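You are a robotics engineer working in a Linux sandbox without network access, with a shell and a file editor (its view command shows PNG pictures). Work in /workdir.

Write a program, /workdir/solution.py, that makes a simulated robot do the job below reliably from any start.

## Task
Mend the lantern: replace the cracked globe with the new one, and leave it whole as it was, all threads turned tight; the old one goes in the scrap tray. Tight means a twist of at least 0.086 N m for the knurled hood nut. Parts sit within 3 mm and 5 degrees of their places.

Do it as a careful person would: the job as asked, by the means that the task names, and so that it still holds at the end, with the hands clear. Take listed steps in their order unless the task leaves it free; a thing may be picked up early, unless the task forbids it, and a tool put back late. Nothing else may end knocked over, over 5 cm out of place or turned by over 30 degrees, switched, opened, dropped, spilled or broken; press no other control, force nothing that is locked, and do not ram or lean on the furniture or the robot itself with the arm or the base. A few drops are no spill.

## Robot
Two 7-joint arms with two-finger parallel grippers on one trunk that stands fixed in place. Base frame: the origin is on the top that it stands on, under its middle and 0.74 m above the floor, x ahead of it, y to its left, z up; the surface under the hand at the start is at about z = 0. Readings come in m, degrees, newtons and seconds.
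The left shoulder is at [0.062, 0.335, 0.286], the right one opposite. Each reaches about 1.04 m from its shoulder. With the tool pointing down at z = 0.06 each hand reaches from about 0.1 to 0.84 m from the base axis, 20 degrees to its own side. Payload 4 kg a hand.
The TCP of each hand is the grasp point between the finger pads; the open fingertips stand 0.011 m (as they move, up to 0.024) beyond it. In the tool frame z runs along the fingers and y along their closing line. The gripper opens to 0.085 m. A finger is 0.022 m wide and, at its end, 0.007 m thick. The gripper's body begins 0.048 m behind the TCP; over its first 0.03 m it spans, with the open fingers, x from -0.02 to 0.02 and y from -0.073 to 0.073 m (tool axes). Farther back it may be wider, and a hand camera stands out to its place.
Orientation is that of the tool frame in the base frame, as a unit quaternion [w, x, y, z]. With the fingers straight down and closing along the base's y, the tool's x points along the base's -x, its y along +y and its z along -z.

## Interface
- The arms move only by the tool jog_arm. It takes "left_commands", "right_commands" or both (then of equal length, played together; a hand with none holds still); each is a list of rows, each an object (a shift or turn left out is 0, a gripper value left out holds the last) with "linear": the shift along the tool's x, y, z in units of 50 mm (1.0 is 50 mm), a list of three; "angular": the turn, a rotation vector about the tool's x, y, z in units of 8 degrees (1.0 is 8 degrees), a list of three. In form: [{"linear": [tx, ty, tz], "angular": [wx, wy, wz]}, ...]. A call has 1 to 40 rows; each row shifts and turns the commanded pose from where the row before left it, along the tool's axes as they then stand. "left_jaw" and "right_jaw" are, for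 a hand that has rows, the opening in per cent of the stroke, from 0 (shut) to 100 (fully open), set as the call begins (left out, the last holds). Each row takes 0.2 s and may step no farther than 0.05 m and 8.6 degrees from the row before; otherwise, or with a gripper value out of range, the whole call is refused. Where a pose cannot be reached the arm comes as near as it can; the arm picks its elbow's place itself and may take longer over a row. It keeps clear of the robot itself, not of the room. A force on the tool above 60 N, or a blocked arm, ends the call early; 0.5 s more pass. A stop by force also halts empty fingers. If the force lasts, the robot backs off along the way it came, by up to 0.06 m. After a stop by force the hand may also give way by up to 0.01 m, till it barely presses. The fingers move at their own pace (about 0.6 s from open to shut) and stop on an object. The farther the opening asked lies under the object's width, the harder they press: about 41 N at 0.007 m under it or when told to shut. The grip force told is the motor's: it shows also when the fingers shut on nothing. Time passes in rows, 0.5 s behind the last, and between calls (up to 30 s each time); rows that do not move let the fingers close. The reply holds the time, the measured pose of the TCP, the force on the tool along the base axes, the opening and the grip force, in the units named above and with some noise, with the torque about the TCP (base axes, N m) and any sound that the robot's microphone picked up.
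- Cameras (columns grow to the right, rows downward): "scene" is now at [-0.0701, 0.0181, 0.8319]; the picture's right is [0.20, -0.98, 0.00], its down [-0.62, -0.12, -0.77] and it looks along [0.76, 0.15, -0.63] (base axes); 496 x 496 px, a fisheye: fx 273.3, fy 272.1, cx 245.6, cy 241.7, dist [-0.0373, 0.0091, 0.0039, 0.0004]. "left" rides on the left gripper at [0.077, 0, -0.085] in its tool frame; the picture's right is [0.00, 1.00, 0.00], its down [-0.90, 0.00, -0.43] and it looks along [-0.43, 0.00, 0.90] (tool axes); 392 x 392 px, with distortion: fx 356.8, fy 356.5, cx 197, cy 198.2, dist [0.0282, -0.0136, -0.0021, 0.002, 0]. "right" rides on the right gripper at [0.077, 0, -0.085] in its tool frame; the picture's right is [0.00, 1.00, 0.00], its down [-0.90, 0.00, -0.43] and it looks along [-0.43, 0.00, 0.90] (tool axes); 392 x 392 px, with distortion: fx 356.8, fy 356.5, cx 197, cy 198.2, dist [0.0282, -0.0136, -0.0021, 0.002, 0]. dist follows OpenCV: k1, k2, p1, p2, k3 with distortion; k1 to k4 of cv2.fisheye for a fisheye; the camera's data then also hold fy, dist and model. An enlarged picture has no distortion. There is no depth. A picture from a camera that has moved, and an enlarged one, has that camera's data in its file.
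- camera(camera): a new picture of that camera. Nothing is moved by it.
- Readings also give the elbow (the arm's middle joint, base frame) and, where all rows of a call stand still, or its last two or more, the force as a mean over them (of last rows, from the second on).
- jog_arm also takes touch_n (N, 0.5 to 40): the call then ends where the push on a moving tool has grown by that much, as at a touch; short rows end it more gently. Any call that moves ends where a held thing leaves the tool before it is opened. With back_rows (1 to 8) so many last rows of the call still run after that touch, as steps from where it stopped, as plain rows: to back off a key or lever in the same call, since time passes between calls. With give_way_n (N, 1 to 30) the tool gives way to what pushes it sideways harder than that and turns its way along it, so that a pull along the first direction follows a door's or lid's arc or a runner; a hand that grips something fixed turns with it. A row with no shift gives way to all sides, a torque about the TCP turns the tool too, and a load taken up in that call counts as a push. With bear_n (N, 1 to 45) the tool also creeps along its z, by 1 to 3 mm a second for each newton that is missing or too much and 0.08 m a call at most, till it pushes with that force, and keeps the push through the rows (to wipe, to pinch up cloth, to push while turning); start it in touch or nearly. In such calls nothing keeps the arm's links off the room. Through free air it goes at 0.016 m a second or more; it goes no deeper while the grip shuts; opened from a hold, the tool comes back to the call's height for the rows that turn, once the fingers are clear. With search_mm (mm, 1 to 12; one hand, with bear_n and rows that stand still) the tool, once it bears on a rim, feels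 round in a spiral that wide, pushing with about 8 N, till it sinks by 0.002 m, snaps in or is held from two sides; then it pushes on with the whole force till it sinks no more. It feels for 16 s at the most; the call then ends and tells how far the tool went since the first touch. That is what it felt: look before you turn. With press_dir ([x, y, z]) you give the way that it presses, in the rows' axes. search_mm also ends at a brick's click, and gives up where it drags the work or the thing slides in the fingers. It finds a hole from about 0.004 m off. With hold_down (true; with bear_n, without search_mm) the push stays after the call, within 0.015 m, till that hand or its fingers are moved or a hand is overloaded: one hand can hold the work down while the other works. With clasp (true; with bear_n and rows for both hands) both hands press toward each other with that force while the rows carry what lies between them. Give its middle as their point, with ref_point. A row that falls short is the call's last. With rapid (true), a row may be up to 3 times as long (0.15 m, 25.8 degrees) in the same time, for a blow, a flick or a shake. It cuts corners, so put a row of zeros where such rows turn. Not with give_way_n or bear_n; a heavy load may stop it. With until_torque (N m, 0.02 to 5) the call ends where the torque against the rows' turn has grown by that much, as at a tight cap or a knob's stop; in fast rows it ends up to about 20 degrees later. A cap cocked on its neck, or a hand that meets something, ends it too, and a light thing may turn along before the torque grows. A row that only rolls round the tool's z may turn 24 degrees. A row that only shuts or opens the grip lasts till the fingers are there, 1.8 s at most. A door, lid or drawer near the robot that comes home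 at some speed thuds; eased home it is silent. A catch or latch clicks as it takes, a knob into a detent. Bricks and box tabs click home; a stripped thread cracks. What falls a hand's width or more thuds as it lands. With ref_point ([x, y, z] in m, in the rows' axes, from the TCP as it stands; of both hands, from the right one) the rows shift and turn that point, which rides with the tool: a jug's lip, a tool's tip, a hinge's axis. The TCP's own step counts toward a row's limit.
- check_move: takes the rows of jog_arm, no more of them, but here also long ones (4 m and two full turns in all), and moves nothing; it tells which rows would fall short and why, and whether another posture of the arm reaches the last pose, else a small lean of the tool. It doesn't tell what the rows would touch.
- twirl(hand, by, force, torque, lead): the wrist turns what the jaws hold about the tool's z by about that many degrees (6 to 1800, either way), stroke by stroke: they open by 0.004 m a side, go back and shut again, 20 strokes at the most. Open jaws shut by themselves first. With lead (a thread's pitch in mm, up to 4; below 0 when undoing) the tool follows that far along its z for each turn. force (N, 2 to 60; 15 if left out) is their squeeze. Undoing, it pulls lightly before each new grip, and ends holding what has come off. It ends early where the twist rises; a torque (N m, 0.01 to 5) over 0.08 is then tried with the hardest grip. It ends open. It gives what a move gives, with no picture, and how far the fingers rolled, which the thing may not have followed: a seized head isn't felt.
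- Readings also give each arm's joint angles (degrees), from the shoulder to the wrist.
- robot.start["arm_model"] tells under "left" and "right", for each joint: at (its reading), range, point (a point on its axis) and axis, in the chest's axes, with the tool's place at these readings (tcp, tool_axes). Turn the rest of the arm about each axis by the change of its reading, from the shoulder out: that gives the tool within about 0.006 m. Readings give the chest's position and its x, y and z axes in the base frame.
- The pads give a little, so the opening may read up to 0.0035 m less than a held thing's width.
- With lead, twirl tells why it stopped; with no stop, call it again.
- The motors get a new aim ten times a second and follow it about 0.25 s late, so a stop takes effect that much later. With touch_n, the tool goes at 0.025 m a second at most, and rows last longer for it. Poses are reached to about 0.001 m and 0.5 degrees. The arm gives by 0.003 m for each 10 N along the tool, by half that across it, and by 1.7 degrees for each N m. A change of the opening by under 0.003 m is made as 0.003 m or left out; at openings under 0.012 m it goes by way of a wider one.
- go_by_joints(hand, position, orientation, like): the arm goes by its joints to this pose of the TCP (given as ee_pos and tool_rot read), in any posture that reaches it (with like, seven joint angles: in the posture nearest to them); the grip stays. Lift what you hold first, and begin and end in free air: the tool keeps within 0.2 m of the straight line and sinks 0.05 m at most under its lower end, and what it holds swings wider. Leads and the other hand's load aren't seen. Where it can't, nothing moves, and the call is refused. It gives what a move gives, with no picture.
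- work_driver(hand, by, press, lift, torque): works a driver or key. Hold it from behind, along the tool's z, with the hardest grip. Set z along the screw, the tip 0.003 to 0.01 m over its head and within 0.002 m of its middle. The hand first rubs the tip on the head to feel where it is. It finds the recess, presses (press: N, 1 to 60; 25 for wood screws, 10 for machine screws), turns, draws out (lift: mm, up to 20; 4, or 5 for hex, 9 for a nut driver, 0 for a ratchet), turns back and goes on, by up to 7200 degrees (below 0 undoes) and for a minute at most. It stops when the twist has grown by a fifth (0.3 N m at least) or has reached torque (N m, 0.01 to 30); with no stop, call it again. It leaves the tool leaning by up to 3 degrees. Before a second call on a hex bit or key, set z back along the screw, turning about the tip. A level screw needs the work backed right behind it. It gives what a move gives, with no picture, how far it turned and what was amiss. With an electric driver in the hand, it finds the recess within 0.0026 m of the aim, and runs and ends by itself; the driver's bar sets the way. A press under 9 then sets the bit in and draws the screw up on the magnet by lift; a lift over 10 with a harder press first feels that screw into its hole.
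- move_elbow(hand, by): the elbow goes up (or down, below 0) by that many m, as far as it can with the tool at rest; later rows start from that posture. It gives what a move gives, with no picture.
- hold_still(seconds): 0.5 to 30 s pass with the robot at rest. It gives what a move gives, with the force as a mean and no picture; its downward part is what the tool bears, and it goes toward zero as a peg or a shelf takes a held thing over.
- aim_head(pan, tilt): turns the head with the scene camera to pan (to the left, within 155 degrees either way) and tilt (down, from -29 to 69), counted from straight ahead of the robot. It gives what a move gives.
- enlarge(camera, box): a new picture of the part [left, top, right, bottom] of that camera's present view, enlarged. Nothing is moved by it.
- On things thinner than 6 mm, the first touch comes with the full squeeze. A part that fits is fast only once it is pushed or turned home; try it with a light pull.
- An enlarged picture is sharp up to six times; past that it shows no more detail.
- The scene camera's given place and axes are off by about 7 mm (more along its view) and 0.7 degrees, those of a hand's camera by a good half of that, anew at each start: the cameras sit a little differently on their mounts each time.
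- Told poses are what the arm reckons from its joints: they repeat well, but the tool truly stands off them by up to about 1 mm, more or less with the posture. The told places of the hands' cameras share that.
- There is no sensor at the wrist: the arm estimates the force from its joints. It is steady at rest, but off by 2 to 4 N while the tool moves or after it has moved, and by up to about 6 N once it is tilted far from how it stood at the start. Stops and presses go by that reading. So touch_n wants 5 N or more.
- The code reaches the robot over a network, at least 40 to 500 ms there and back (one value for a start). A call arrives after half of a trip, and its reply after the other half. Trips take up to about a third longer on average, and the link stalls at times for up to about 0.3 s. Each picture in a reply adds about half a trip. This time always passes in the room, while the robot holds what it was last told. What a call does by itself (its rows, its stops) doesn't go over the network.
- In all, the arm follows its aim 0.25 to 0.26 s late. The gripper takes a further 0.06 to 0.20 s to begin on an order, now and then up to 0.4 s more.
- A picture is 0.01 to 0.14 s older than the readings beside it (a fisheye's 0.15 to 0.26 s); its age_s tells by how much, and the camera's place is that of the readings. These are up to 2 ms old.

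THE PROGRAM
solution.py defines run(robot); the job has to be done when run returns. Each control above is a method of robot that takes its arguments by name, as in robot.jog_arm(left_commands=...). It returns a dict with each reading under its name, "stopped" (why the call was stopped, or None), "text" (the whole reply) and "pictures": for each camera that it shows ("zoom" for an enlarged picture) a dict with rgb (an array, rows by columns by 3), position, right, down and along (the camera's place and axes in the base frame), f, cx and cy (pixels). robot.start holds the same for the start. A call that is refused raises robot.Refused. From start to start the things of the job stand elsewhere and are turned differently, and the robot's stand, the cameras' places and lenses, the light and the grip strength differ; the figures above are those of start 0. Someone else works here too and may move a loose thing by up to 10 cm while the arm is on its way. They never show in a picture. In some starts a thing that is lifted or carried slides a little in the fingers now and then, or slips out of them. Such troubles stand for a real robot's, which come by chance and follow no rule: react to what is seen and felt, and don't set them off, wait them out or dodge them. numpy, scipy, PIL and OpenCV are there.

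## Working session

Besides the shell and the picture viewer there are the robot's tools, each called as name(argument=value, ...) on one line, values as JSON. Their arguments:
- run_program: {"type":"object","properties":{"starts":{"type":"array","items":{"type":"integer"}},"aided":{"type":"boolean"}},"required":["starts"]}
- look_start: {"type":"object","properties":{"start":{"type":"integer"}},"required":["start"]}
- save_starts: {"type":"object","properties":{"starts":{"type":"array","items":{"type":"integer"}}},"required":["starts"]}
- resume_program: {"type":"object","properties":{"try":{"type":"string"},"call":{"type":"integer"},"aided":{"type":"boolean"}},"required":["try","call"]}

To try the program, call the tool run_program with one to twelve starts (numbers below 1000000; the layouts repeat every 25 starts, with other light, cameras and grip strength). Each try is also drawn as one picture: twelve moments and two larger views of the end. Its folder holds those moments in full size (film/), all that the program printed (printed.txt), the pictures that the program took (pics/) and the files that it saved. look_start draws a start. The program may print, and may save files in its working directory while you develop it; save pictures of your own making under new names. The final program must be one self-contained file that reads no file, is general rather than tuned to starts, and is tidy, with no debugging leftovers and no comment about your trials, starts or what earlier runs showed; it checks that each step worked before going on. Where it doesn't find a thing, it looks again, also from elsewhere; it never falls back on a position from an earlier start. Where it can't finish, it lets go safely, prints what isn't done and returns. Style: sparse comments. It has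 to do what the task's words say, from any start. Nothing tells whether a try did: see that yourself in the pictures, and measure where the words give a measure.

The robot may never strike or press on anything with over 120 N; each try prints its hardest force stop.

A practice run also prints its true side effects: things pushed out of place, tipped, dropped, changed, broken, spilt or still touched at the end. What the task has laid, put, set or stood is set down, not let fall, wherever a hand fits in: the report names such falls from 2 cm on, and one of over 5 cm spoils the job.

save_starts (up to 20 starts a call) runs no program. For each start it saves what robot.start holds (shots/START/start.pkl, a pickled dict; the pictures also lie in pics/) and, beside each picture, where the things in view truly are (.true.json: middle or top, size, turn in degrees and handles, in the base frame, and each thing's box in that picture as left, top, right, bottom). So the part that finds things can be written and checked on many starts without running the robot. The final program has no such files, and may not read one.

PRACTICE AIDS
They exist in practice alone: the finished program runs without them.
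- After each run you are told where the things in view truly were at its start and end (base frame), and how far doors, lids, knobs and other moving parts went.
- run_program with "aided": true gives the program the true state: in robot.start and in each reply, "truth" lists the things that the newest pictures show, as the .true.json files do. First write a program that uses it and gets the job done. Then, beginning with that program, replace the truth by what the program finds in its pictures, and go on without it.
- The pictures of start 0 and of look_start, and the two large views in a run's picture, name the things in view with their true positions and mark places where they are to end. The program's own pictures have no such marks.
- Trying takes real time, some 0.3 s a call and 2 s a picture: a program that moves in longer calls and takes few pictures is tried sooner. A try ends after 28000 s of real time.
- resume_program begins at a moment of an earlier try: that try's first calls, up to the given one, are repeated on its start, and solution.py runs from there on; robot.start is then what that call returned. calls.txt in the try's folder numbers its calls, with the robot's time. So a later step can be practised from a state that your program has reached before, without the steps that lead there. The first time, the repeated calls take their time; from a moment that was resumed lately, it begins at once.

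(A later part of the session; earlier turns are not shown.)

run_program(starts=[1,2,5,6,7,11,12,18,20,21,22,23], aided=true)

```text
start 1: the program ran to its end; ended at 14 s after 11 calls; force stops 0; side effects: none; picture: runs/012_start1/film.png
truly, at the start (base frame, m): lantern burner middle [0.239, 0.01, 0.089], turned -88.0 degrees; new globe middle [0.19, 0.368, 0.033], turned 32.0 degrees; globe guard middle [0.239, 0.01, 0.11], turned -88.0 degrees; lantern hood middle [0.239, 0.01, 0.155], turned -88.0 degrees; knurled hood nut middle [0.239, 0.01, 0.175], turned -88.0 degrees; scrap tray top [0.26, -0.37, 0.004], turned -90.0 degrees; lantern leaflet middle [0.503, -0.171, 0.133], turned -95.0 degrees; scrap tray middle [0.26, -0.37, 0.013], turned -90.0 degrees; starch caddy lid middle [0.209, 0.513, 0.094], turned to -0.0 degrees (shut 0.0, open 105.0)
truly, at the end (base frame, m): lantern burner middle [0.239, 0.01, 0.089], turned -88.0 degrees; new globe middle [0.19, 0.368, 0.033], turned 32.0 degrees; globe guard middle [0.239, 0.01, 0.11], turned -88.0 degrees; lantern hood middle [0.239, 0.01, 0.155], turned -88.0 degrees; knurled hood nut middle [0.239, 0.01, 0.175], turned -88.0 degrees; cracked globe middle [0.239, 0.01, 0.109], turned -88.0 degrees; scrap tray top [0.26, -0.37, 0.004], turned -90.0 degrees
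truly, parts that move: starch caddy lid turns from 0 (shut) to 105 (open) degrees: -0 at the start, -0 to -0 on the way, -0 at the end
left mv [0.24 0.3  0.5 ] err [-0.3  0.4  0.1] [-0.32  0.03  0.  ]  [1.3, 0.9, -0.1] 0.0853 [-21, -16, -17, 83, -5, 112, 104] []
[-0.0509, 0.294, 0.69]
right mv [ 0.24 -0.3   0.5 ] err [ 0.2 -0.6  0.2] [ 0.09 -0.07  0.07]  [-0.5, 0.9, -2.0] 0.0853 [-34, -17, -24, 82, -8, 113, 110] []
[-0.047, -0.2642, 0.687]

start 2: the program ran to its end; ended at 15 s after 11 calls; force stops 0; side effects: none; picture: runs/012_start2/film.png
truly, at the start (base frame, m): lantern burner middle [0.417, 0.054, 0.089], turned 44.0 degrees; new globe middle [0.254, -0.088, 0.033], turned -116.0 degrees; globe guard middle [0.417, 0.054, 0.11], turned 44.0 degrees; lantern hood middle [0.417, 0.054, 0.155], turned 44.0 degrees; knurled hood nut middle [0.417, 0.054, 0.175], turned 44.0 degrees; cracked globe middle [0.417, 0.054, 0.109], turned 44.0 degrees; scrap tray top [0.72, 0.01, 0.004], turned 0.0 degrees; lantern leaflet middle [0.563, 0.312, 0.133], turned 5.0 degrees
truly, at the end (base frame, m): lantern burner middle [0.417, 0.054, 0.089], turned 44.0 degrees; new globe middle [0.254, -0.088, 0.033], turned -116.0 degrees; globe guard middle [0.417, 0.054, 0.11], turned 44.0 degrees; lantern hood middle [0.417, 0.054, 0.155], turned 44.0 degrees; knurled hood nut middle [0.417, 0.054, 0.175], turned 44.0 degrees; cracked globe middle [0.417, 0.054, 0.109], turned 44.0 degrees; scrap tray top [0.72, 0.01, 0.004], turned 0.0 degrees
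left mv [0.24 0.3  0.5 ] err [-0.2  0.   0.6] [-0.35 -0.29  0.  ]  [-1.6, -0.4, -0.1] 0.0852 [-7, -15, -9, 83, -3, 112, 98] []
[-0.0519, 0.3222, 0.691]
right mv [ 0.24 -0.3   0.5 ] err [-0.2 -0.2  1.1] [-0.07 -0.09  0.07]  [0.5, 1.8, -0.3] 0.0852 [14, -15, 3, 83, 1, 112, 90] []
[-0.046, -0.3621, 0.6921]

start 5: the program ran to its end; ended at 14 s after 11 calls; force stops 0; side effects: none; picture: runs/012_start5/film.png
truly, at the start (base frame, m): lantern burner middle [0.674, 0.128, 0.089], turned -162.0 degrees; new globe middle [0.657, -0.021, 0.033], turned -129.0 degrees; globe guard middle [0.674, 0.128, 0.11], turned -162.0 degrees; lantern hood middle [0.674, 0.128, 0.155], turned -162.0 degrees; knurled hood nut middle [0.674, 0.128, 0.175], turned -162.0 degrees; cracked globe middle [0.674, 0.128, 0.109], turned -162.0 degrees; scrap tray top [0.18, -0.01, 0.004], turned -180.0 degrees; lantern leaflet middle [0.509, -0.25, 0.133], turned 177.0 degrees; scrap tray middle [0.18, -0.01, 0.013], turned -180.0 degrees
truly, at the end (base frame, m): lantern burner middle [0.674, 0.128, 0.089], turned -162.0 degrees; new globe middle [0.657, -0.021, 0.033], turned -129.0 degrees; globe guard middle [0.674, 0.128, 0.11], turned -162.0 degrees; lantern hood middle [0.674, 0.128, 0.155], turned -162.0 degrees; knurled hood nut middle [0.674, 0.128, 0.175], turned -162.0 degrees; cracked globe middle [0.674, 0.128, 0.109], turned -162.0 degrees; scrap tray top [0.18, -0.01, 0.004], turned -180.0 degrees
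left mv [0.24 0.3  0.5 ] err [0.1 0.5 0.6] [-0.16  0.02  0.09]  [0.5, 0.1, 0.6] 0.085 [15, -15, 4, 83, 1, 112, 90] []
[-0.0439, 0.3641, 0.692]
right mv [ 0.24 -0.3   0.5 ] err [-0.6  0.3  0. ] [-0.16 -0.02 -0.25]  [0.0, -0.3, 1.0] 0.085 [20, -15, 6, 83, 2, 112, 88] []
[-0.0429, -0.3719, 0.6918]

start 6: the program ran to its end; ended at 20 s after 12 calls; force stops 0; side effects: none; picture: runs/012_start6/film.png
truly, at the start (base frame, m): lantern burner middle [0.302, 0.157, 0.089], turned -121.0 degrees; new globe middle [0.242, 0.313, 0.033], turned 162.0 degrees; globe guard middle [0.302, 0.157, 0.11], turned -121.0 degrees; lantern hood middle [0.302, 0.157, 0.155], turned -121.0 degrees; knurled hood nut middle [0.302, 0.157, 0.175], turned -121.0 degrees; cracked globe middle [0.302, 0.157, 0.109], turned -121.0 degrees; scrap tray top [0.064, -0.163, 0.004], turned -135.0 degrees; lantern leaflet middle [0.509, -0.064, 0.133], turned -132.0 degrees
truly, at the end (base frame, m): lantern burner middle [0.302, 0.157, 0.089], turned -121.0 degrees; new globe middle [0.242, 0.313, 0.033], turned 162.0 degrees; globe guard middle [0.302, 0.157, 0.11], turned -121.0 degrees; lantern hood middle [0.302, 0.157, 0.155], turned -121.0 degrees; knurled hood nut middle [0.302, 0.157, 0.175], turned -121.0 degrees; cracked globe middle [0.302, 0.157, 0.109], turned -121.0 degrees; scrap tray top [0.064, -0.163, 0.004], turned -135.0 degrees
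left mv [0.24 0.3  0.5 ] err [ 0.5 -0.1  1.1] [0.02 0.16 0.  ]  [0.5, -1.1, -0.8] 0.085 [10, -15, 1, 83, 0, 112, 92] []
[-0.045, 0.354, 0.693]
right mv [ 0.24 -0.3   0.5 ] err [-0.2 -0.3  0.6] [ 0.02 -0.16 -0.  ]  [1.3, 1.8, -0.8] 0.085 [33, -16, 14, 84, 4, 112, 83] []
[-0.035, -0.399, 0.6901]

start 7: the program ran to its end; ended at 17 s after 11 calls; force stops 0; side effects: none; picture: runs/012_start7/film.png
truly, at the start (base frame, m): lantern burner middle [0.558, 0.0, 0.089], turned -162.0 degrees; new globe middle [0.904, -0.097, 0.033], turned 170.0 degrees; globe guard middle [0.558, 0.0, 0.11], turned -162.0 degrees; lantern hood middle [0.558, 0.0, 0.155], turned -162.0 degrees; knurled hood nut middle [0.558, 0.0, 0.175], turned -162.0 degrees; cracked globe middle [0.558, 0.0, 0.109], turned -162.0 degrees; scrap tray top [0.18, -0.01, 0.004], turned -180.0 degrees; lantern leaflet middle [0.485, -0.243, 0.133], turned -171.0 degrees; scrap tray middle [0.18, -0.01, 0.013], turned -180.0 degrees
truly, at the end (base frame, m): lantern burner middle [0.558, 0.0, 0.089], turned -162.0 degrees; new globe middle [0.904, -0.097, 0.033], turned 170.0 degrees; globe guard middle [0.558, 0.0, 0.11], turned -162.0 degrees; lantern hood middle [0.558, 0.0, 0.155], turned -162.0 degrees; knurled hood nut middle [0.558, 0.0, 0.175], turned -162.0 degrees; cracked globe middle [0.558, 0.0, 0.109], turned -162.0 degrees; scrap tray top [0.18, -0.01, 0.004], turned -180.0 degrees
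left mv [0.24 0.3  0.5 ] err [-0.6  0.4  0.9] [-0.12 -0.4   0.  ]  [2.1, 0.1, -1.7] 0.0851 [-1, -15, -5, 83, -2, 112, 96] []
[-0.0517, 0.334, 0.692]
right mv [ 0.24 -0.3   0.5 ] err [-0.6  0.1  0.1] [ 0.27 -0.22 -0.  ]  [2.6, -1.2, 0.0] 0.0851 [-35, -17, -24, 83, -8, 113, 110] []
[-0.048, -0.262, 0.6871]

start 11: the program ran to its end; ended at 24 s after 12 calls; force stops 0; side effects: none; picture: runs/012_start11/film.png
truly, at the start (base frame, m): lantern burner middle [0.233, 0.302, 0.089], turned -65.0 degrees; new globe middle [0.218, 0.013, 0.033], turned -98.0 degrees; globe guard middle [0.233, 0.302, 0.11], turned -65.0 degrees; lantern hood middle [0.233, 0.302, 0.155], turned -65.0 degrees; knurled hood nut middle [0.233, 0.302, 0.175], turned -65.0 degrees; cracked globe middle [0.233, 0.302, 0.109], turned -65.0 degrees; scrap tray top [0.31, -0.32, 0.004], turned -90.0 degrees; lantern leaflet middle [0.581, -0.037, 0.133], turned -86.0 degrees; starch caddy lid middle [0.259, 0.563, 0.094], turned to -0.0 degrees (shut 0.0, open 105.0); starch caddy middle [0.26, 0.56, 0.045], turned -167.0 degrees
truly, at the end (base frame, m): lantern burner middle [0.233, 0.302, 0.089], turned -65.0 degrees; new globe middle [0.218, 0.013, 0.033], turned -98.0 degrees; globe guard middle [0.233, 0.302, 0.11], turned -65.0 degrees; lantern hood middle [0.233, 0.302, 0.155], turned -65.0 degrees; knurled hood nut middle [0.233, 0.302, 0.175], turned -65.0 degrees; cracked globe middle [0.233, 0.302, 0.109], turned -65.0 degrees; scrap tray top [0.31, -0.32, 0.004], turned -90.0 degrees
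truly, parts that move: starch caddy lid turns from 0 (shut) to 105 (open) degrees: -0 at the start, -0 to -0 on the way, -0 at the end
left mv [0.24 0.3  0.5 ] err [-0.5  0.9  0.3] [ 0.09  0.07 -0.07]  [-1.5, 1.4, 1.6] 0.0852 [48, -18, 21, 84, 7, 113, 76] []
[-0.02, 0.4271, 0.6871]
right mv [ 0.24 -0.3   0.5 ] err [-0.6 -0.6  0.2] [ 0.07  0.09 -0.  ]  [-0.8, 0.0, 0.9] 0.0852 [32, -16, 13, 84, 4, 112, 83] []
[-0.0349, -0.396, 0.6901]

start 12: the program ran to its end; ended at 15 s after 11 calls; force stops 0; side effects: none; picture: runs/012_start12/film.png
truly, at the start (base frame, m): lantern burner middle [0.682, 0.144, 0.089], turned -143.0 degrees; new globe middle [0.928, -0.041, 0.033], turned -84.0 degrees; globe guard middle [0.682, 0.144, 0.11], turned -143.0 degrees; lantern hood middle [0.682, 0.144, 0.155], turned -143.0 degrees; knurled hood nut middle [0.682, 0.144, 0.175], turned -143.0 degrees; cracked globe middle [0.682, 0.144, 0.109], turned -143.0 degrees; scrap tray top [0.18, -0.01, 0.004], turned -180.0 degrees; lantern leaflet middle [0.507, -0.27, 0.133], turned 178.0 degrees
truly, at the end (base frame, m): lantern burner middle [0.682, 0.144, 0.089], turned -143.0 degrees; new globe middle [0.928, -0.041, 0.033], turned -84.0 degrees; globe guard middle [0.682, 0.144, 0.11], turned -143.0 degrees; lantern hood middle [0.682, 0.144, 0.155], turned -143.0 degrees; knurled hood nut middle [0.682, 0.144, 0.175], turned -143.0 degrees; cracked globe middle [0.682, 0.144, 0.109], turned -143.0 degrees; scrap tray top [0.18, -0.01, 0.004], turned -180.0 degrees
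left mv [0.24 0.3  0.5 ] err [ 0.   0.3 -0.3] [-0.35 -0.29  0.09]  [-1.9, -0.4, -1.6] 0.0853 [6, -15, -2, 83, -1, 112, 94] []
[-0.0499, 0.346, 0.692]
right mv [ 0.24 -0.3   0.5 ] err [-0.5 -0.5 -0.8] [ 0.02 -0.16 -0.25]  [0.1, -0.4, 0.1] 0.0853 [23, -16, 8, 84, 2, 112, 87] []
[-0.043, -0.379, 0.6912]

start 18: the program ran to its end; ended at 20 s after 12 calls; force stops 0; side effects: none; picture: runs/012_start18/film.png
truly, at the start (base frame, m): lantern burner middle [0.29, 0.238, 0.089], turned -69.0 degrees; new globe middle [0.404, 0.361, 0.033], turned 171.0 degrees; globe guard middle [0.29, 0.238, 0.11], turned -69.0 degrees; lantern hood middle [0.29, 0.238, 0.155], turned -69.0 degrees; knurled hood nut middle [0.29, 0.238, 0.175], turned -69.0 degrees; cracked globe middle [0.29, 0.238, 0.109], turned -69.0 degrees; scrap tray top [0.36, -0.27, 0.004], turned -90.0 degrees; lantern leaflet middle [0.644, -0.103, 0.133], turned -89.0 degrees; starch caddy lid middle [0.309, 0.613, 0.094], turned to -0.0 degrees (shut 0.0, open 105.0); scrap tray middle [0.36, -0.27, 0.013], turned -90.0 degrees; starch caddy middle [0.31, 0.61, 0.045], turned -167.0 degrees
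truly, at the end (base frame, m): lantern burner middle [0.29, 0.238, 0.089], turned -69.0 degrees; new globe middle [0.404, 0.361, 0.033], turned 171.0 degrees; globe guard middle [0.29, 0.238, 0.11], turned -69.0 degrees; lantern hood middle [0.29, 0.238, 0.155], turned -69.0 degrees; knurled hood nut middle [0.29, 0.238, 0.175], turned -69.0 degrees; cracked globe middle [0.29, 0.238, 0.109], turned -69.0 degrees; scrap tray top [0.36, -0.27, 0.004], turned -90.0 degrees
truly, parts that move: starch caddy lid turns from 0 (shut) to 105 (open) degrees: -0 at the start, -0 to -0 on the way, -0 at the end
left mv [0.24 0.3  0.5 ] err [-1.  -0.3  1.2] [ 0.22 -0.27  0.09]  [2.1, 2.7, -0.7] 0.0853 [26, -16, 9, 83, 3, 112, 85] []
[-0.04, 0.3842, 0.691]
right mv [ 0.24 -0.3   0.5 ] err [-0.3 -0.4 -0.6] [ 0.18 -0.15 -0.09]  [1.6, 0.7, 0.9] 0.0853 [33, -16, 14, 84, 4, 112, 83] []
[-0.035, -0.3981, 0.6899]

start 20: the program ran to its end; ended at 14 s after 11 calls; force stops 0; side effects: none; picture: runs/012_start20/film.png
truly, at the start (base frame, m): lantern burner middle [0.521, -0.057, 0.089], turned 166.0 degrees; new globe middle [0.478, 0.131, 0.033], turned 167.0 degrees; globe guard middle [0.521, -0.057, 0.11], turned 166.0 degrees; lantern hood middle [0.521, -0.057, 0.155], turned 166.0 degrees; knurled hood nut middle [0.521, -0.057, 0.175], turned 166.0 degrees; cracked globe middle [0.521, -0.057, 0.109], turned 166.0 degrees; scrap tray top [0.18, -0.01, 0.004], turned -180.0 degrees; lantern leaflet middle [0.512, -0.248, 0.133], turned 179.0 degrees
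truly, at the end (base frame, m): lantern burner middle [0.521, -0.057, 0.089], turned 166.0 degrees; new globe middle [0.478, 0.131, 0.033], turned 167.0 degrees; globe guard middle [0.521, -0.057, 0.11], turned 166.0 degrees; lantern hood middle [0.521, -0.057, 0.155], turned 166.0 degrees; knurled hood nut middle [0.521, -0.057, 0.175], turned 166.0 degrees; cracked globe middle [0.521, -0.057, 0.109], turned 166.0 degrees; scrap tray top [0.18, -0.01, 0.004], turned -180.0 degrees
left mv [0.24 0.3  0.5 ] err [-0.7  0.4 -0.3] [-0.32  0.03  0.09]  [-0.3, 0.8, -1.5] 0.0852 [19, -15, 6, 83, 1, 112, 88] []
[-0.0442, 0.3708, 0.692]
right mv [ 0.24 -0.3   0.5 ] err [-0.9  0.6  0.1] [-0.06 -0.25 -0.09]  [2.2, 0.9, -0.4] 0.0852 [-33, -17, -23, 83, -7, 113, 109] []
[-0.05, -0.266, 0.6867]

start 21: the program ran to its end; ended at 17 s after 11 calls; force stops 0; side effects: none; picture: runs/012_start21/film.png
truly, at the start (base frame, m): lantern burner middle [0.393, -0.091, 0.089], turned 22.0 degrees; new globe middle [0.067, 0.133, 0.033], turned -51.0 degrees; globe guard middle [0.393, -0.091, 0.11], turned 22.0 degrees; lantern hood middle [0.393, -0.091, 0.155], turned 22.0 degrees; knurled hood nut middle [0.393, -0.091, 0.175], turned 22.0 degrees; cracked globe middle [0.393, -0.091, 0.109], turned 22.0 degrees; scrap tray top [0.72, 0.01, 0.004], turned 0.0 degrees; lantern leaflet middle [0.422, 0.307, 0.133], turned -5.0 degrees
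truly, at the end (base frame, m): lantern burner middle [0.393, -0.091, 0.089], turned 22.0 degrees; new globe middle [0.067, 0.133, 0.033], turned -51.0 degrees; globe guard middle [0.393, -0.091, 0.11], turned 22.0 degrees; lantern hood middle [0.393, -0.091, 0.155], turned 22.0 degrees; knurled hood nut middle [0.393, -0.091, 0.175], turned 22.0 degrees; cracked globe middle [0.393, -0.091, 0.109], turned 22.0 degrees; scrap tray top [0.72, 0.01, 0.004], turned 0.0 degrees
left mv [0.24 0.3  0.5 ] err [-0.9  0.3  0.1] [0.   0.   0.25]  [0.5, 1.2, -0.2] 0.0852 [12, -15, 2, 83, 0, 112, 91] []
[-0.0469, 0.3592, 0.6919]
right mv [ 0.24 -0.3   0.5 ] err [-0.4 -0.1 -0.2] [-0.07 -0.09 -0.09]  [1.7, 0.4, -1.5] 0.0852 [-107, 20, -144, 82, 13, 114, 68] []
[0.0009, -0.461, 0.6819]

start 22: the program ran to its end; ended at 14 s after 11 calls; force stops 0; side effects: none; picture: runs/012_start22/film.png
truly, at the start (base frame, m): lantern burner middle [0.681, -0.123, 0.089], turned -158.0 degrees; new globe middle [0.858, -0.113, 0.033], turned 124.0 degrees; globe guard middle [0.681, -0.123, 0.11], turned -158.0 degrees; lantern hood middle [0.681, -0.123, 0.155], turned -158.0 degrees; knurled hood nut middle [0.681, -0.123, 0.175], turned -158.0 degrees; cracked globe middle [0.681, -0.123, 0.109], turned -158.0 degrees; scrap tray top [0.516, 0.056, 0.004], turned 25.0 degrees; lantern leaflet middle [0.338, -0.181, 0.133], turned 171.0 degrees; scrap tray middle [0.516, 0.056, 0.013], turned 25.0 degrees
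truly, at the end (base frame, m): lantern burner middle [0.681, -0.123, 0.089], turned -158.0 degrees; new globe middle [0.858, -0.113, 0.033], turned 124.0 degrees; globe guard middle [0.681, -0.123, 0.11], turned -158.0 degrees; lantern hood middle [0.681, -0.123, 0.155], turned -158.0 degrees; knurled hood nut middle [0.681, -0.123, 0.175], turned -158.0 degrees; cracked globe middle [0.681, -0.123, 0.109], turned -158.0 degrees; scrap tray top [0.516, 0.056, 0.004], turned 25.0 degrees; lantern leaflet middle [0.338, -0.181, 0.133], turned 171.0 degrees
left mv [0.24 0.3  0.5 ] err [-0.7  0.1  0.4] [-0.07  0.09  0.09]  [0.3, 0.8, -0.5] 0.0853 [25, -16, 9, 83, 2, 112, 86] []
[-0.0401, 0.382, 0.691]
right mv [ 0.24 -0.3   0.5 ] err [-0.6  0.4  0.2] [-0.11 -0.5  -0.09]  [-1.4, 0.3, -0.5] 0.0853 [-52, -20, -31, 82, -11, 114, 119] []
[-0.0372, -0.2159, 0.679]

start 23: the program ran to its end; ended at 17 s after 11 calls; force stops 0; side effects: none; picture: runs/012_start23/film.png
truly, at the start (base frame, m): lantern burner middle [0.38, -0.13, 0.089], turned 14.0 degrees; new globe middle [0.182, -0.032, 0.033], turned -34.0 degrees; globe guard middle [0.38, -0.13, 0.11], turned 14.0 degrees; lantern hood middle [0.38, -0.13, 0.155], turned 14.0 degrees; knurled hood nut middle [0.38, -0.13, 0.175], turned 14.0 degrees; cracked globe middle [0.38, -0.13, 0.109], turned 14.0 degrees; scrap tray top [0.72, 0.01, 0.004], turned 0.0 degrees; lantern leaflet middle [0.373, 0.182, 0.133], turned -4.0 degrees; scrap tray middle [0.72, 0.01, 0.013], turned 0.0 degrees
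truly, at the end (base frame, m): lantern burner middle [0.38, -0.13, 0.089], turned 14.0 degrees; new globe middle [0.182, -0.032, 0.033], turned -34.0 degrees; globe guard middle [0.38, -0.13, 0.11], turned 14.0 degrees; lantern hood middle [0.38, -0.13, 0.155], turned 14.0 degrees; knurled hood nut middle [0.38, -0.13, 0.175], turned 14.0 degrees; cracked globe middle [0.38, -0.13, 0.109], turned 14.0 degrees; scrap tray top [0.72, 0.01, 0.004], turned 0.0 degrees
left mv [0.24 0.3  0.5 ] err [-0.7  0.6 -0.1] [-0.12 -0.4   0.09]  [-0.9, -1.1, -0.6] 0.0853 [-8, -16, -10, 83, -3, 112, 99] []
[-0.0528, 0.3192, 0.691]
right mv [ 0.24 -0.3   0.5 ] err [-0.2 -0.2  0.4] [-0.15 -0.18 -0.25]  [1.4, -1.8, -0.7] 0.0853 [59, -20, 26, 84, 10, 113, 71] []
[-0.0062, -0.4509, 0.6831]
```

```bash
cd /workdir; ls -l --time-style=full-iso runs/*/survey.pkl | awk '{print $7,$9}'; tail -qn 4 runs/01[2-5]*/printed.txt | cut -c1-150
```

```text
03:26:32.992801017 runs/012_start1/survey.pkl
03:27:15.372799114 runs/012_start11/survey.pkl
03:26:35.969622918 runs/012_start12/survey.pkl
03:27:12.340799250 runs/012_start18/survey.pkl
03:27:28.960798504 runs/012_start2/survey.pkl
03:27:21.712798829 runs/012_start20/survey.pkl
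03:26:37.928800796 runs/012_start21/survey.pkl
03:26:35.696800896 runs/012_start22/survey.pkl
03:27:29.445248398 runs/012_start23/survey.pkl
03:27:26.504798614 runs/012_start5/survey.pkl
03:27:08.216799436 runs/012_start6/survey.pkl
03:27:05.116799575 runs/012_start7/survey.pkl
left mv [0.24 0.3  0.5 ] err [-0.3  0.4  0.1] [-0.32  0.03  0.  ]  [1.3, 0.9, -0.1] 0.0853 [-21, -16, -17, 83, -5, 112, 104] []
[-0.0509, 0.294, 0.69]
right mv [ 0.24 -0.3   0.5 ] err [ 0.2 -0.6  0.2] [ 0.09 -0.07  0.07]  [-0.5, 0.9, -2.0] 0.0853 [-34, -17, -24, 82, -8, 113, 110] []
[-0.047, -0.2642, 0.687]
left mv [0.24 0.3  0.5 ] err [-0.5  0.9  0.3] [ 0.09  0.07 -0.07]  [-1.5, 1.4, 1.6] 0.0852 [48, -18, 21, 84, 7, 113, 76] []
[-0.02, 0.4271, 0.6871]
right mv [ 0.24 -0.3   0.5 ] err [-0.6 -0.6  0.2] [ 0.07  0.09 -0.  ]  [-0.8, 0.0, 0.9] 0.0852 [32, -16, 13, 84, 4, 112, 83] []
[-0.0349, -0.396, 0.6901]
left mv [0.24 0.3  0.5 ] err [ 0.   0.3 -0.3] [-0.35 -0.29  0.09]  [-1.9, -0.4, -1.6] 0.0853 [6, -15, -2, 83, -1, 112, 94] []
[-0.0499, 0.346, 0.692]
right mv [ 0.24 -0.3   0.5 ] err [-0.5 -0.5 -0.8] [ 0.02 -0.16 -0.25]  [0.1, -0.4, 0.1] 0.0853 [23, -16, 8, 84, 2, 112, 87] []
[-0.043, -0.379, 0.6912]
left mv [0.24 0.3  0.5 ] err [-1.  -0.3  1.2] [ 0.22 -0.27  0.09]  [2.1, 2.7, -0.7] 0.0853 [26, -16, 9, 83, 3, 112, 85] []
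[-0.04, 0.3842, 0.691]
right mv [ 0.24 -0.3   0.5 ] err [-0.3 -0.4 -0.6] [ 0.18 -0.15 -0.09]  [1.6, 0.7, 0.9] 0.0853 [33, -16, 14, 84, 4, 112, 83] []
[-0.035, -0.3981, 0.6899]
left mv [0.24 0.3  0.5 ] err [-0.2  0.   0.6] [-0.35 -0.29  0.  ]  [-1.6, -0.4, -0.1] 0.0852 [-7, -15, -9, 83, -3, 112, 98] []
[-0.0519, 0.3222, 0.691]
right mv [ 0.24 -0.3   0.5 ] err [-0.2 -0.2  1.1] [-0.07 -0.09  0.07]  [0.5, 1.8, -0.3] 0.0852 [14, -15, 3, 83, 1, 112, 90] []
[-0.046, -0.3621, 0.6921]
left mv [0.24 0.3  0.5 ] err [-0.7  0.4 -0.3] [-0.32  0.03  0.09]  [-0.3, 0.8, -1.5] 0.0852 [19, -15, 6, 83, 1, 112, 88] []
[-0.0442, 0.3708, 0.692]
right mv [ 0.24 -0.3   0.5 ] err [-0.9  0.6  0.1] [-0.06 -0.25 -0.09]  [2.2, 0.9, -0.4] 0.0852 [-33, -17, -23, 83, -7, 113, 109] []
[-0.05, -0.266, 0.6867]
left mv [0.24 0.3  0.5 ] err [-0.9  0.3  0.1] [0.   0.   0.25]  [0.5, 1.2, -0.2] 0.0852 [12, -15, 2, 83, 0, 112, 91] []
[-0.0469, 0.3592, 0.6919]
right mv [ 0.24 -0.3   0.5 ] err [-0.4 -0.1 -0.2] [-0.07 -0.09 -0.09]  [1.7, 0.4, -1.5] 0.0852 [-107, 20, -144, 82, 13, 114, 68] []
[0.0009, -0.461, 0.6819]
left mv [0.24 0.3  0.5 ] err [-0.7  0.1  0.4] [-0.07  0.09  0.09]  [0.3, 0.8, -0.5] 0.0853 [25, -16, 9, 83, 2, 112, 86] []
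[-0.0401, 0.382, 0.691]
right mv [ 0.24 -0.3   0.5 ] err [-0.6  0.4  0.2] [-0.11 -0.5  -0.09]  [-1.4, 0.3, -0.5] 0.0853 [-52, -20, -31, 82, -11, 114, 119] []
[-0.0372, -0.2159, 0.679]
left mv [0.24 0.3  0.5 ] err [-0.7  0.6 -0.1] [-0.12 -0.4   0.09]  [-0.9, -1.1, -0.6] 0.0853 [-8, -16, -10, 83, -3, 112, 99] []
[-0.0528, 0.3192, 0.691]
right mv [ 0.24 -0.3   0.5 ] err [-0.2 -0.2  0.4] [-0.15 -0.18 -0.25]  [1.4, -1.8, -0.7] 0.0853 [59, -20, 26, 84, 10, 113, 71] []
[-0.0062, -0.4509, 0.6831]
left mv [0.24 0.3  0.5 ] err [0.1 0.5 0.6] [-0.16  0.02  0.09]  [0.5, 0.1, 0.6] 0.085 [15, -15, 4, 83, 1, 112, 90] []
[-0.0439, 0.3641, 0.692]
right mv [ 0.24 -0.3   0.5 ] err [-0.6  0.3  0. ] [-0.16 -0.02 -0.25]  [0.0, -0.3, 1.0] 0.085 [20, -15, 6, 83, 2, 112, 88] []
[-0.0429, -0.3719, 0.6918]
left mv [0.24 0.3  0.5 ] err [ 0.5 -0.1  1.1] [0.02 0.16 0.  ]  [0.5, -1.1, -0.8] 0.085 [10, -15, 1, 83, 0, 112, 92] []
[-0.045, 0.354, 0.693]
right mv [ 0.24 -0.3   0.5 ] err [-0.2 -0.3  0.6] [ 0.02 -0.16 -0.  ]  [1.3, 1.8, -0.8] 0.085 [33, -16, 14, 84, 4, 112, 83] []
[-0.035, -0.399, 0.6901]
left mv [0.24 0.3  0.5 ] err [-0.6  0.4  0.9] [-0.12 -0.4   0.  ]  [2.1, 0.1, -1.7] 0.0851 [-1, -15, -5, 83, -2, 112, 96] []
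[-0.0517, 0.334, 0.692]
right mv [ 0.24 -0.3   0.5 ] err [-0.6  0.1  0.1] [ 0.27 -0.22 -0.  ]  [2.6, -1.2, 0.0] 0.0851 [-35, -17, -24, 83, -8, 113, 110] []
[-0.048, -0.262, 0.6871]
```

```bash
cd /workdir; ls; ls runs; cat dev/base.py; cat dev/geo.py; cat dev/mont.py
```

```text
dev
pics
runs
shots
solution.py
start0
003_start0
004_start0
005_start0
006_start0
007_start0
008_start0
009_start0
010_start0
011_start0
012_start1
012_start11
012_start12
012_start18
012_start2
012_start20
012_start21
012_start22
012_start23
012_start5
012_start6
012_start7
import numpy as np, cv2, pickle, time
from scipy.spatial.transform import Rotation as Rot
Z = np.array([0, 0, 1.])
def quat_R(q): return Rot.from_quat([q[1], q[2], q[3], q[0]]).as_matrix()
DOWN = np.array([[-1., 0, 0], [0, 1, 0], [0, 0, -1]])
def Rz(d): return Rot.from_euler('z', d, degrees=True).as_matrix()
def Ry(d): return Rot.from_euler('y', d, degrees=True).as_matrix()
def tool(yaw, lean=0): return Rz(yaw) @ DOWN @ Ry(lean)
SIDE = {'left': 1, 'right': -1}
def azim(h, p): return np.degrees(np.arctan2(p[1] - 0.335 * SIDE[h], p[0] - 0.062))
def yaw_for(h, p, j7): return azim(h, p) + SIDE[h] * (180 - j7)

class Bot:
    def __init__(s, robot):
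        s.r = robot; s.last = robot.start; s.shots = []; s.aim = {}
    def call(s, name, **k):
        out = getattr(s.r, name)(**k)
        if 'left_ee_pos' in out: s.last = out
        if name in ('twirl', 'go_by_joints') or out['stopped'] or 'bear_n' in k: s.aim = {}
        return out
    def pose(s, h): return np.array(s.last[h + '_ee_pos']), quat_R(s.last[h + '_tool_rot'])
    def angles(s, h):
        p, R = s.pose(h)
        yaw = np.degrees(np.arctan2(-R[0, 1], R[1, 1]))
        guess = yaw_for(h, p - 0.31 * R[:, 2], s.last[h + '_joint angles'][6])
        yaw += 360 * round((guess - yaw) / 360)
        return yaw, np.degrees(np.arctan2(R[2, 0], -R[2, 2]))
    def move(s, h, p, yaw=None, lean=0, step=0.04, jaw=None, quiet=False, **k):
        p0, R0, y0, l0 = s.aim.get(h) or (*s.pose(h), *s.angles(h)); p = np.array(p, float)
        if yaw is None: yaw = y0
        n = int(max(1, np.ceil(np.linalg.norm(p - p0) / step), np.ceil(np.hypot(yaw - y0, lean - l0) / 7)))
        rows = []; pa, Ra = p0, R0
        for i in range(1, n + 1):
            t = i / n; pb = p0 + t * (p - p0); Rb = tool(y0 + t * (yaw - y0), l0 + t * (lean - l0))
            rows.append({'linear': list(Ra.T @ (pb - pa) / 0.05), 'angular': list(Rot.from_matrix(Ra.T @ Rb).as_rotvec(degrees=True) / 8)})
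            pa, Ra = pb, Rb
        s.aim[h] = (pa, Ra, yaw, lean)
        if jaw is not None: k[h + '_jaw'] = jaw
        for i in range(0, len(rows), 40):
            out = s.call('jog_arm', **{h + '_commands': rows[i:i + 40]}, **k)
            if out['stopped']: break
        pe, Re = s.pose(h)
        if not quiet: print(h, 'mv', np.round(p, 4), 'err', np.round((pe - p) * 1000, 1), np.round(Rot.from_matrix(Re @ tool(yaw, lean).T).as_rotvec(degrees=True), 2), (out['stopped'] or '')[:20], out[h + '_ft_force'], out[h+'_finger_gap'], [round(j) for j in out[h+'_joint angles']], [l for l in out['text'].split('\n') if 'reach' in l or 'sound' in l or 'heard' in l])
        return out
    def truth(s, cam='left', names=None):
        o = s.call('camera', camera=cam)
        print('   T', '; '.join(f"{t['name'].split()[-1]} {t['centre']} y{t.get('yaw')} t{t.get('tilt')}" for t in o.get('truth', []) if 'centre' in t and (names is None or any(n in t['name'] for n in names))))
        return o
    def jaw(s, h, gap, n=4):
        o = s.call('jog_arm', **{h + '_commands': [{}] * n, h + '_jaw': float(np.clip(gap / 0.085 * 100, 0, 100))})
        print(h, 'jaw', gap, o[h + '_finger_gap'], o[h + '_grip_force'], o[h + '_ft_force'], o[h + '_ft_torque'], o['stopped'])
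        return o
    def brief(s, o, h):
        skip = ('chest', 'head', 'left' if h == 'right' else 'right', h + '_elbow', h+'_ft_force', h+' joints allow')
        print('  ', ' | '.join(l.replace(h + '_', '') for l in o['text'].split('\n') if not l.startswith(skip)))
    def zoom(s, h, P, half, tag=''):
        p, R = s.pose(h)
        c = R.T @ (np.array(P) - p) - np.array([0.077, 0, -0.085])
        x, y, z = c @ [0, 1, 0], c @ [-0.903, 0, -0.43], c @ [-0.43, 0, 0.903]
        u, v, r = 197 + 356.8 * x / z, 198 + 356.8 * y / z, 356.8 * half / z
        box = [int(np.clip(a, 0, 392)) for a in (u - r, v - r, u + r, v + r)]
        o = s.call('enlarge', camera=h, box=box)
        s.shots.append(dict(tag=tag, hand=h, pic=o['pictures']['zoom'], pose=s.pose(h), gap=s.last[h + '_finger_gap'], truth=o.get('truth'), P=P))
        pickle.dump(s.shots, open('shots.pkl', 'wb'))
        return o
import numpy as np, cv2, pickle, json
def project(pic, P):
    P = np.asarray(P, float); d = P - pic['position']
    x, y, z = d @ pic['right'], d @ pic['down'], d @ pic['along']
    k = pic.get('dist'); fy = pic.get('fy', pic['f'])
    if pic.get('model') == 'fisheye':
        r = np.hypot(x, y) + 1e-12; t = np.arctan2(r, z)
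        s = t * (1 + k[0]*t**2 + k[1]*t**4 + k[2]*t**6 + k[3]*t**8) / r
        u, v = x * s, y * s
    else:
        u, v = x / z, y / z
        if k is not None:
            r2 = u*u + v*v; g = 1 + k[0]*r2 + k[1]*r2**2 + k[4]*r2**3
            u, v = u*g + 2*k[2]*u*v + k[3]*(r2 + 2*u*u), v*g + k[2]*(r2 + 2*v*v) + 2*k[3]*u*v
    return np.stack([pic['cx'] + pic['f']*u, pic['cy'] + fy*v], -1)
def ortho(pic, z=0, x=(-0.3, 1.3), y=(-0.9, 0.9), res=0.003):
    X, Y = np.meshgrid(np.arange(x[1], x[0], -res), np.arange(y[1], y[0], -res), indexing='ij')
    uv = project(pic, np.stack([X, Y, X*0+z], -1)).astype(np.float32)
    return cv2.remap(pic['rgb'], uv[..., 0], uv[..., 1], cv2.INTER_LINEAR)
def start(i): return pickle.load(open(f'/workdir/shots/{i}/start.pkl', 'rb'))
def truth(i):
    d = {}
    for c in ['scene', 'left', 'right']:
        for x in json.load(open(f'/workdir/shots/{i}/pics/000_{c}.true.json'))['things']:
            if 'centre' in x and 'size' in x: d[x['name']] = x
            elif 'top' in x: d['tray top'] = x
    return d
import sys
from PIL import Image, ImageDraw
def mont(files, out, cols=3, size=None):
    ims=[Image.open(f).convert('RGB') for f in files]
    if size: ims=[im.resize((size,int(size*im.height/im.width)),Image.LANCZOS) for im in ims]
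    w=max(i.width for i in ims); h=max(i.height for i in ims)
    rows=(len(ims)+cols-1)//cols
    W=Image.new('RGB',(w*cols,h*rows))
    for j,im in enumerate(ims):
        ImageDraw.Draw(im).text((3,3),files[j].split('/')[-1],fill=(255,0,255))
        W.paste(im,((j%cols)*w,(j//cols)*h))
    W.save(out)
if __name__=='__main__':
    mont(sys.argv[4:],sys.argv[1],int(sys.argv[2]),int(sys.argv[3]) or None)
```

```bash
cd /workdir; cat solution.py | tail -60; cat shots/0/pics/*scene*.true.json 2>/dev/null | head -150; ls shots/0 shots/0/pics
```

```text
        p, R = s.pose(h)
        yaw = np.degrees(np.arctan2(-R[0, 1], R[1, 1]))
        guess = yaw_for(h, p - 0.31 * R[:, 2], s.last[h + '_joint angles'][6])
        yaw += 360 * round((guess - yaw) / 360)
        return yaw, np.degrees(np.arctan2(R[2, 0], -R[2, 2]))
    def move(s, h, p, yaw=None, lean=0, step=0.04, jaw=None, quiet=False, **k):
        p0, R0, y0, l0 = s.aim.get(h) or (*s.pose(h), *s.angles(h)); p = np.array(p, float)
        if yaw is None: yaw = y0
        n = int(max(1, np.ceil(np.linalg.norm(p - p0) / step), np.ceil(np.hypot(yaw - y0, lean - l0) / 7)))
        rows = []; pa, Ra = p0, R0
        for i in range(1, n + 1):
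            t = i / n; pb = p0 + t * (p - p0); Rb = tool(y0 + t * (yaw - y0), l0 + t * (lean - l0))
            rows.append({'linear': list(Ra.T @ (pb - pa) / 0.05), 'angular': list(Rot.from_matrix(Ra.T @ Rb).as_rotvec(degrees=True) / 8)})
            pa, Ra = pb, Rb
        s.aim[h] = (pa, Ra, yaw, lean)
        if jaw is not None: k[h + '_jaw'] = jaw
        for i in range(0, len(rows), 40):
            out = s.call('jog_arm', **{h + '_commands': rows[i:i + 40]}, **k)
            if out['stopped']: break
        pe, Re = s.pose(h)
        if not quiet: print(h, 'mv', np.round(p, 4), 'err', np.round((pe - p) * 1000, 1), np.round(Rot.from_matrix(Re @ tool(yaw, lean).T).as_rotvec(degrees=True), 2), (out['stopped'] or '')[:20], out[h + '_ft_force'], out[h+'_finger_gap'], [round(j) for j in out[h+'_joint angles']], [l for l in out['text'].split('\n') if 'reach' in l or 'sound' in l or 'heard' in l])
        return out
    def truth(s, cam='left', names=None):
        o = s.call('camera', camera=cam)
        print('   T', '; '.join(f"{t['name'].split()[-1]} {t['centre']} y{t.get('yaw')} t{t.get('tilt')}" for t in o.get('truth', []) if 'centre' in t and (names is None or any(n in t['name'] for n in names))))
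        return o
    def jaw(s, h, gap, n=4):
        o = s.call('jog_arm', **{h + '_commands': [{}] * n, h + '_jaw': float(np.clip(gap / 0.085 * 100, 0, 100))})
        print(h, 'jaw', gap, o[h + '_finger_gap'], o[h + '_grip_force'], o[h + '_ft_force'], o[h + '_ft_torque'], o['stopped'])
        return o
    def brief(s, o, h):
        skip = ('chest', 'head', 'left' if h == 'right' else 'right', h + '_elbow', h+'_ft_force', h+' joints allow')
        print('  ', ' | '.join(l.replace(h + '_', '') for l in o['text'].split('\n') if not l.startswith(skip)))
    def zoom(s, h, P, half, tag=''):
        p, R = s.pose(h)
        c = R.T @ (np.array(P) - p) - np.array([0.077, 0, -0.085])
        x, y, z = c @ [0, 1, 0], c @ [-0.903, 0, -0.43], c @ [-0.43, 0, 0.903]
        u, v, r = 197 + 356.8 * x / z, 198 + 356.8 * y / z, 356.8 * half / z
        box = [int(np.clip(a, 0, 392)) for a in (u - r, v - r, u + r, v + r)]
        o = s.call('enlarge', camera=h, box=box)
        s.shots.append(dict(tag=tag, hand=h, pic=o['pictures']['zoom'], pose=s.pose(h), gap=s.last[h + '_finger_gap'], truth=o.get('truth'), P=P))
        pickle.dump(s.shots, open('shots.pkl', 'wb'))
        return o

def run(robot):
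    b = Bot(robot)
    for h in SIDE:
        P = np.array([0.24, 0.30 * SIDE[h], 0.50])
        b.move(h, P, yaw_for(h, P, 90))
        print(b.last[h + '_elbow'])
    pics = []; tr = {}
    for pan, tilt in ((0, 45), (55, 65), (-55, 65), (0, 69)):
        b.call('aim_head', pan=pan, tilt=tilt)
        o = b.call('enlarge', camera='scene', box=[130, 130, 366, 366]); pics.append(o['pictures']['zoom'])
        for t in o['truth']:
            if 'centre' in t and 'size' in t: tr[t['name']] = t
    o = b.call('camera', camera='scene'); pics.append(o['pictures']['scene'])
    for t in o['truth']:
        if 'centre' in t and 'size' in t: tr[t['name']] = t
    pickle.dump(dict(pics=pics, truth=tr, last={k: v for k, v in b.last.items() if k != 'pictures'}), open('survey.pkl', 'wb'))
{"time_s": 0.0, "things": [{"name": "lantern burner", "centre": [0.404, 0.038, 0.089], "size": [0.112, 0.112, 0.177], "yaw": -91.0, "tilt": 0, "foot_top_z": [0.0, 0.177], "box": [253, 324, 286, 356]}, {"name": "new globe", "centre": [0.413, 0.283, 0.033], "size": [0.051, 0.051, 0.065], "yaw": 56.0, "tilt": 0, "foot_top_z": [0.0, 0.065], "box": [192, 311, 209, 333]}, {"name": "globe guard", "centre": [0.404, 0.038, 0.11], "size": [0.061, 0.061, 0.068], "yaw": -91.0, "tilt": 0, "foot_top_z": [0.076, 0.145], "box": [261, 326, 280, 338]}, {"name": "lantern hood", "centre": [0.404, 0.038, 0.155], "size": [0.087, 0.087, 0.027], "yaw": -91.0, "tilt": 0, "foot_top_z": [0.142, 0.169], "box": [258, 307, 287, 331]}, {"name": "knurled hood nut", "centre": [0.404, 0.038, 0.175], "size": [0.027, 0.027, 0.013], "yaw": -91.0, "tilt": 0, "foot_top_z": [0.168, 0.181], "box": [269, 307, 278, 317]}, {"name": "cracked globe", "centre": [0.404, 0.038, 0.109], "size": [0.051, 0.051, 0.065], "yaw": -91.0, "tilt": 0, "foot_top_z":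 [0.076, 0.141], "box": [263, 328, 279, 336]}, {"name": "scrap tray", "top": [0.36, -0.27, 0.004], "size": [0.136, 0.106], "yaw": -90.0}, {"name": "scrap tray", "centre": [0.36, -0.27, 0.013], "size": [0.15, 0.12, 0.025], "yaw": -90.0, "tilt": 0, "foot_top_z": [0.0, 0.025], "box": [331, 337, 385, 384]}]}shots/0:
pics
start.pkl

shots/0/pics:
000_left.json
000_left.png
000_left.true.json
000_right.json
000_right.png
000_right.true.json
000_scene.json
000_scene.png
000_scene.true.json
```

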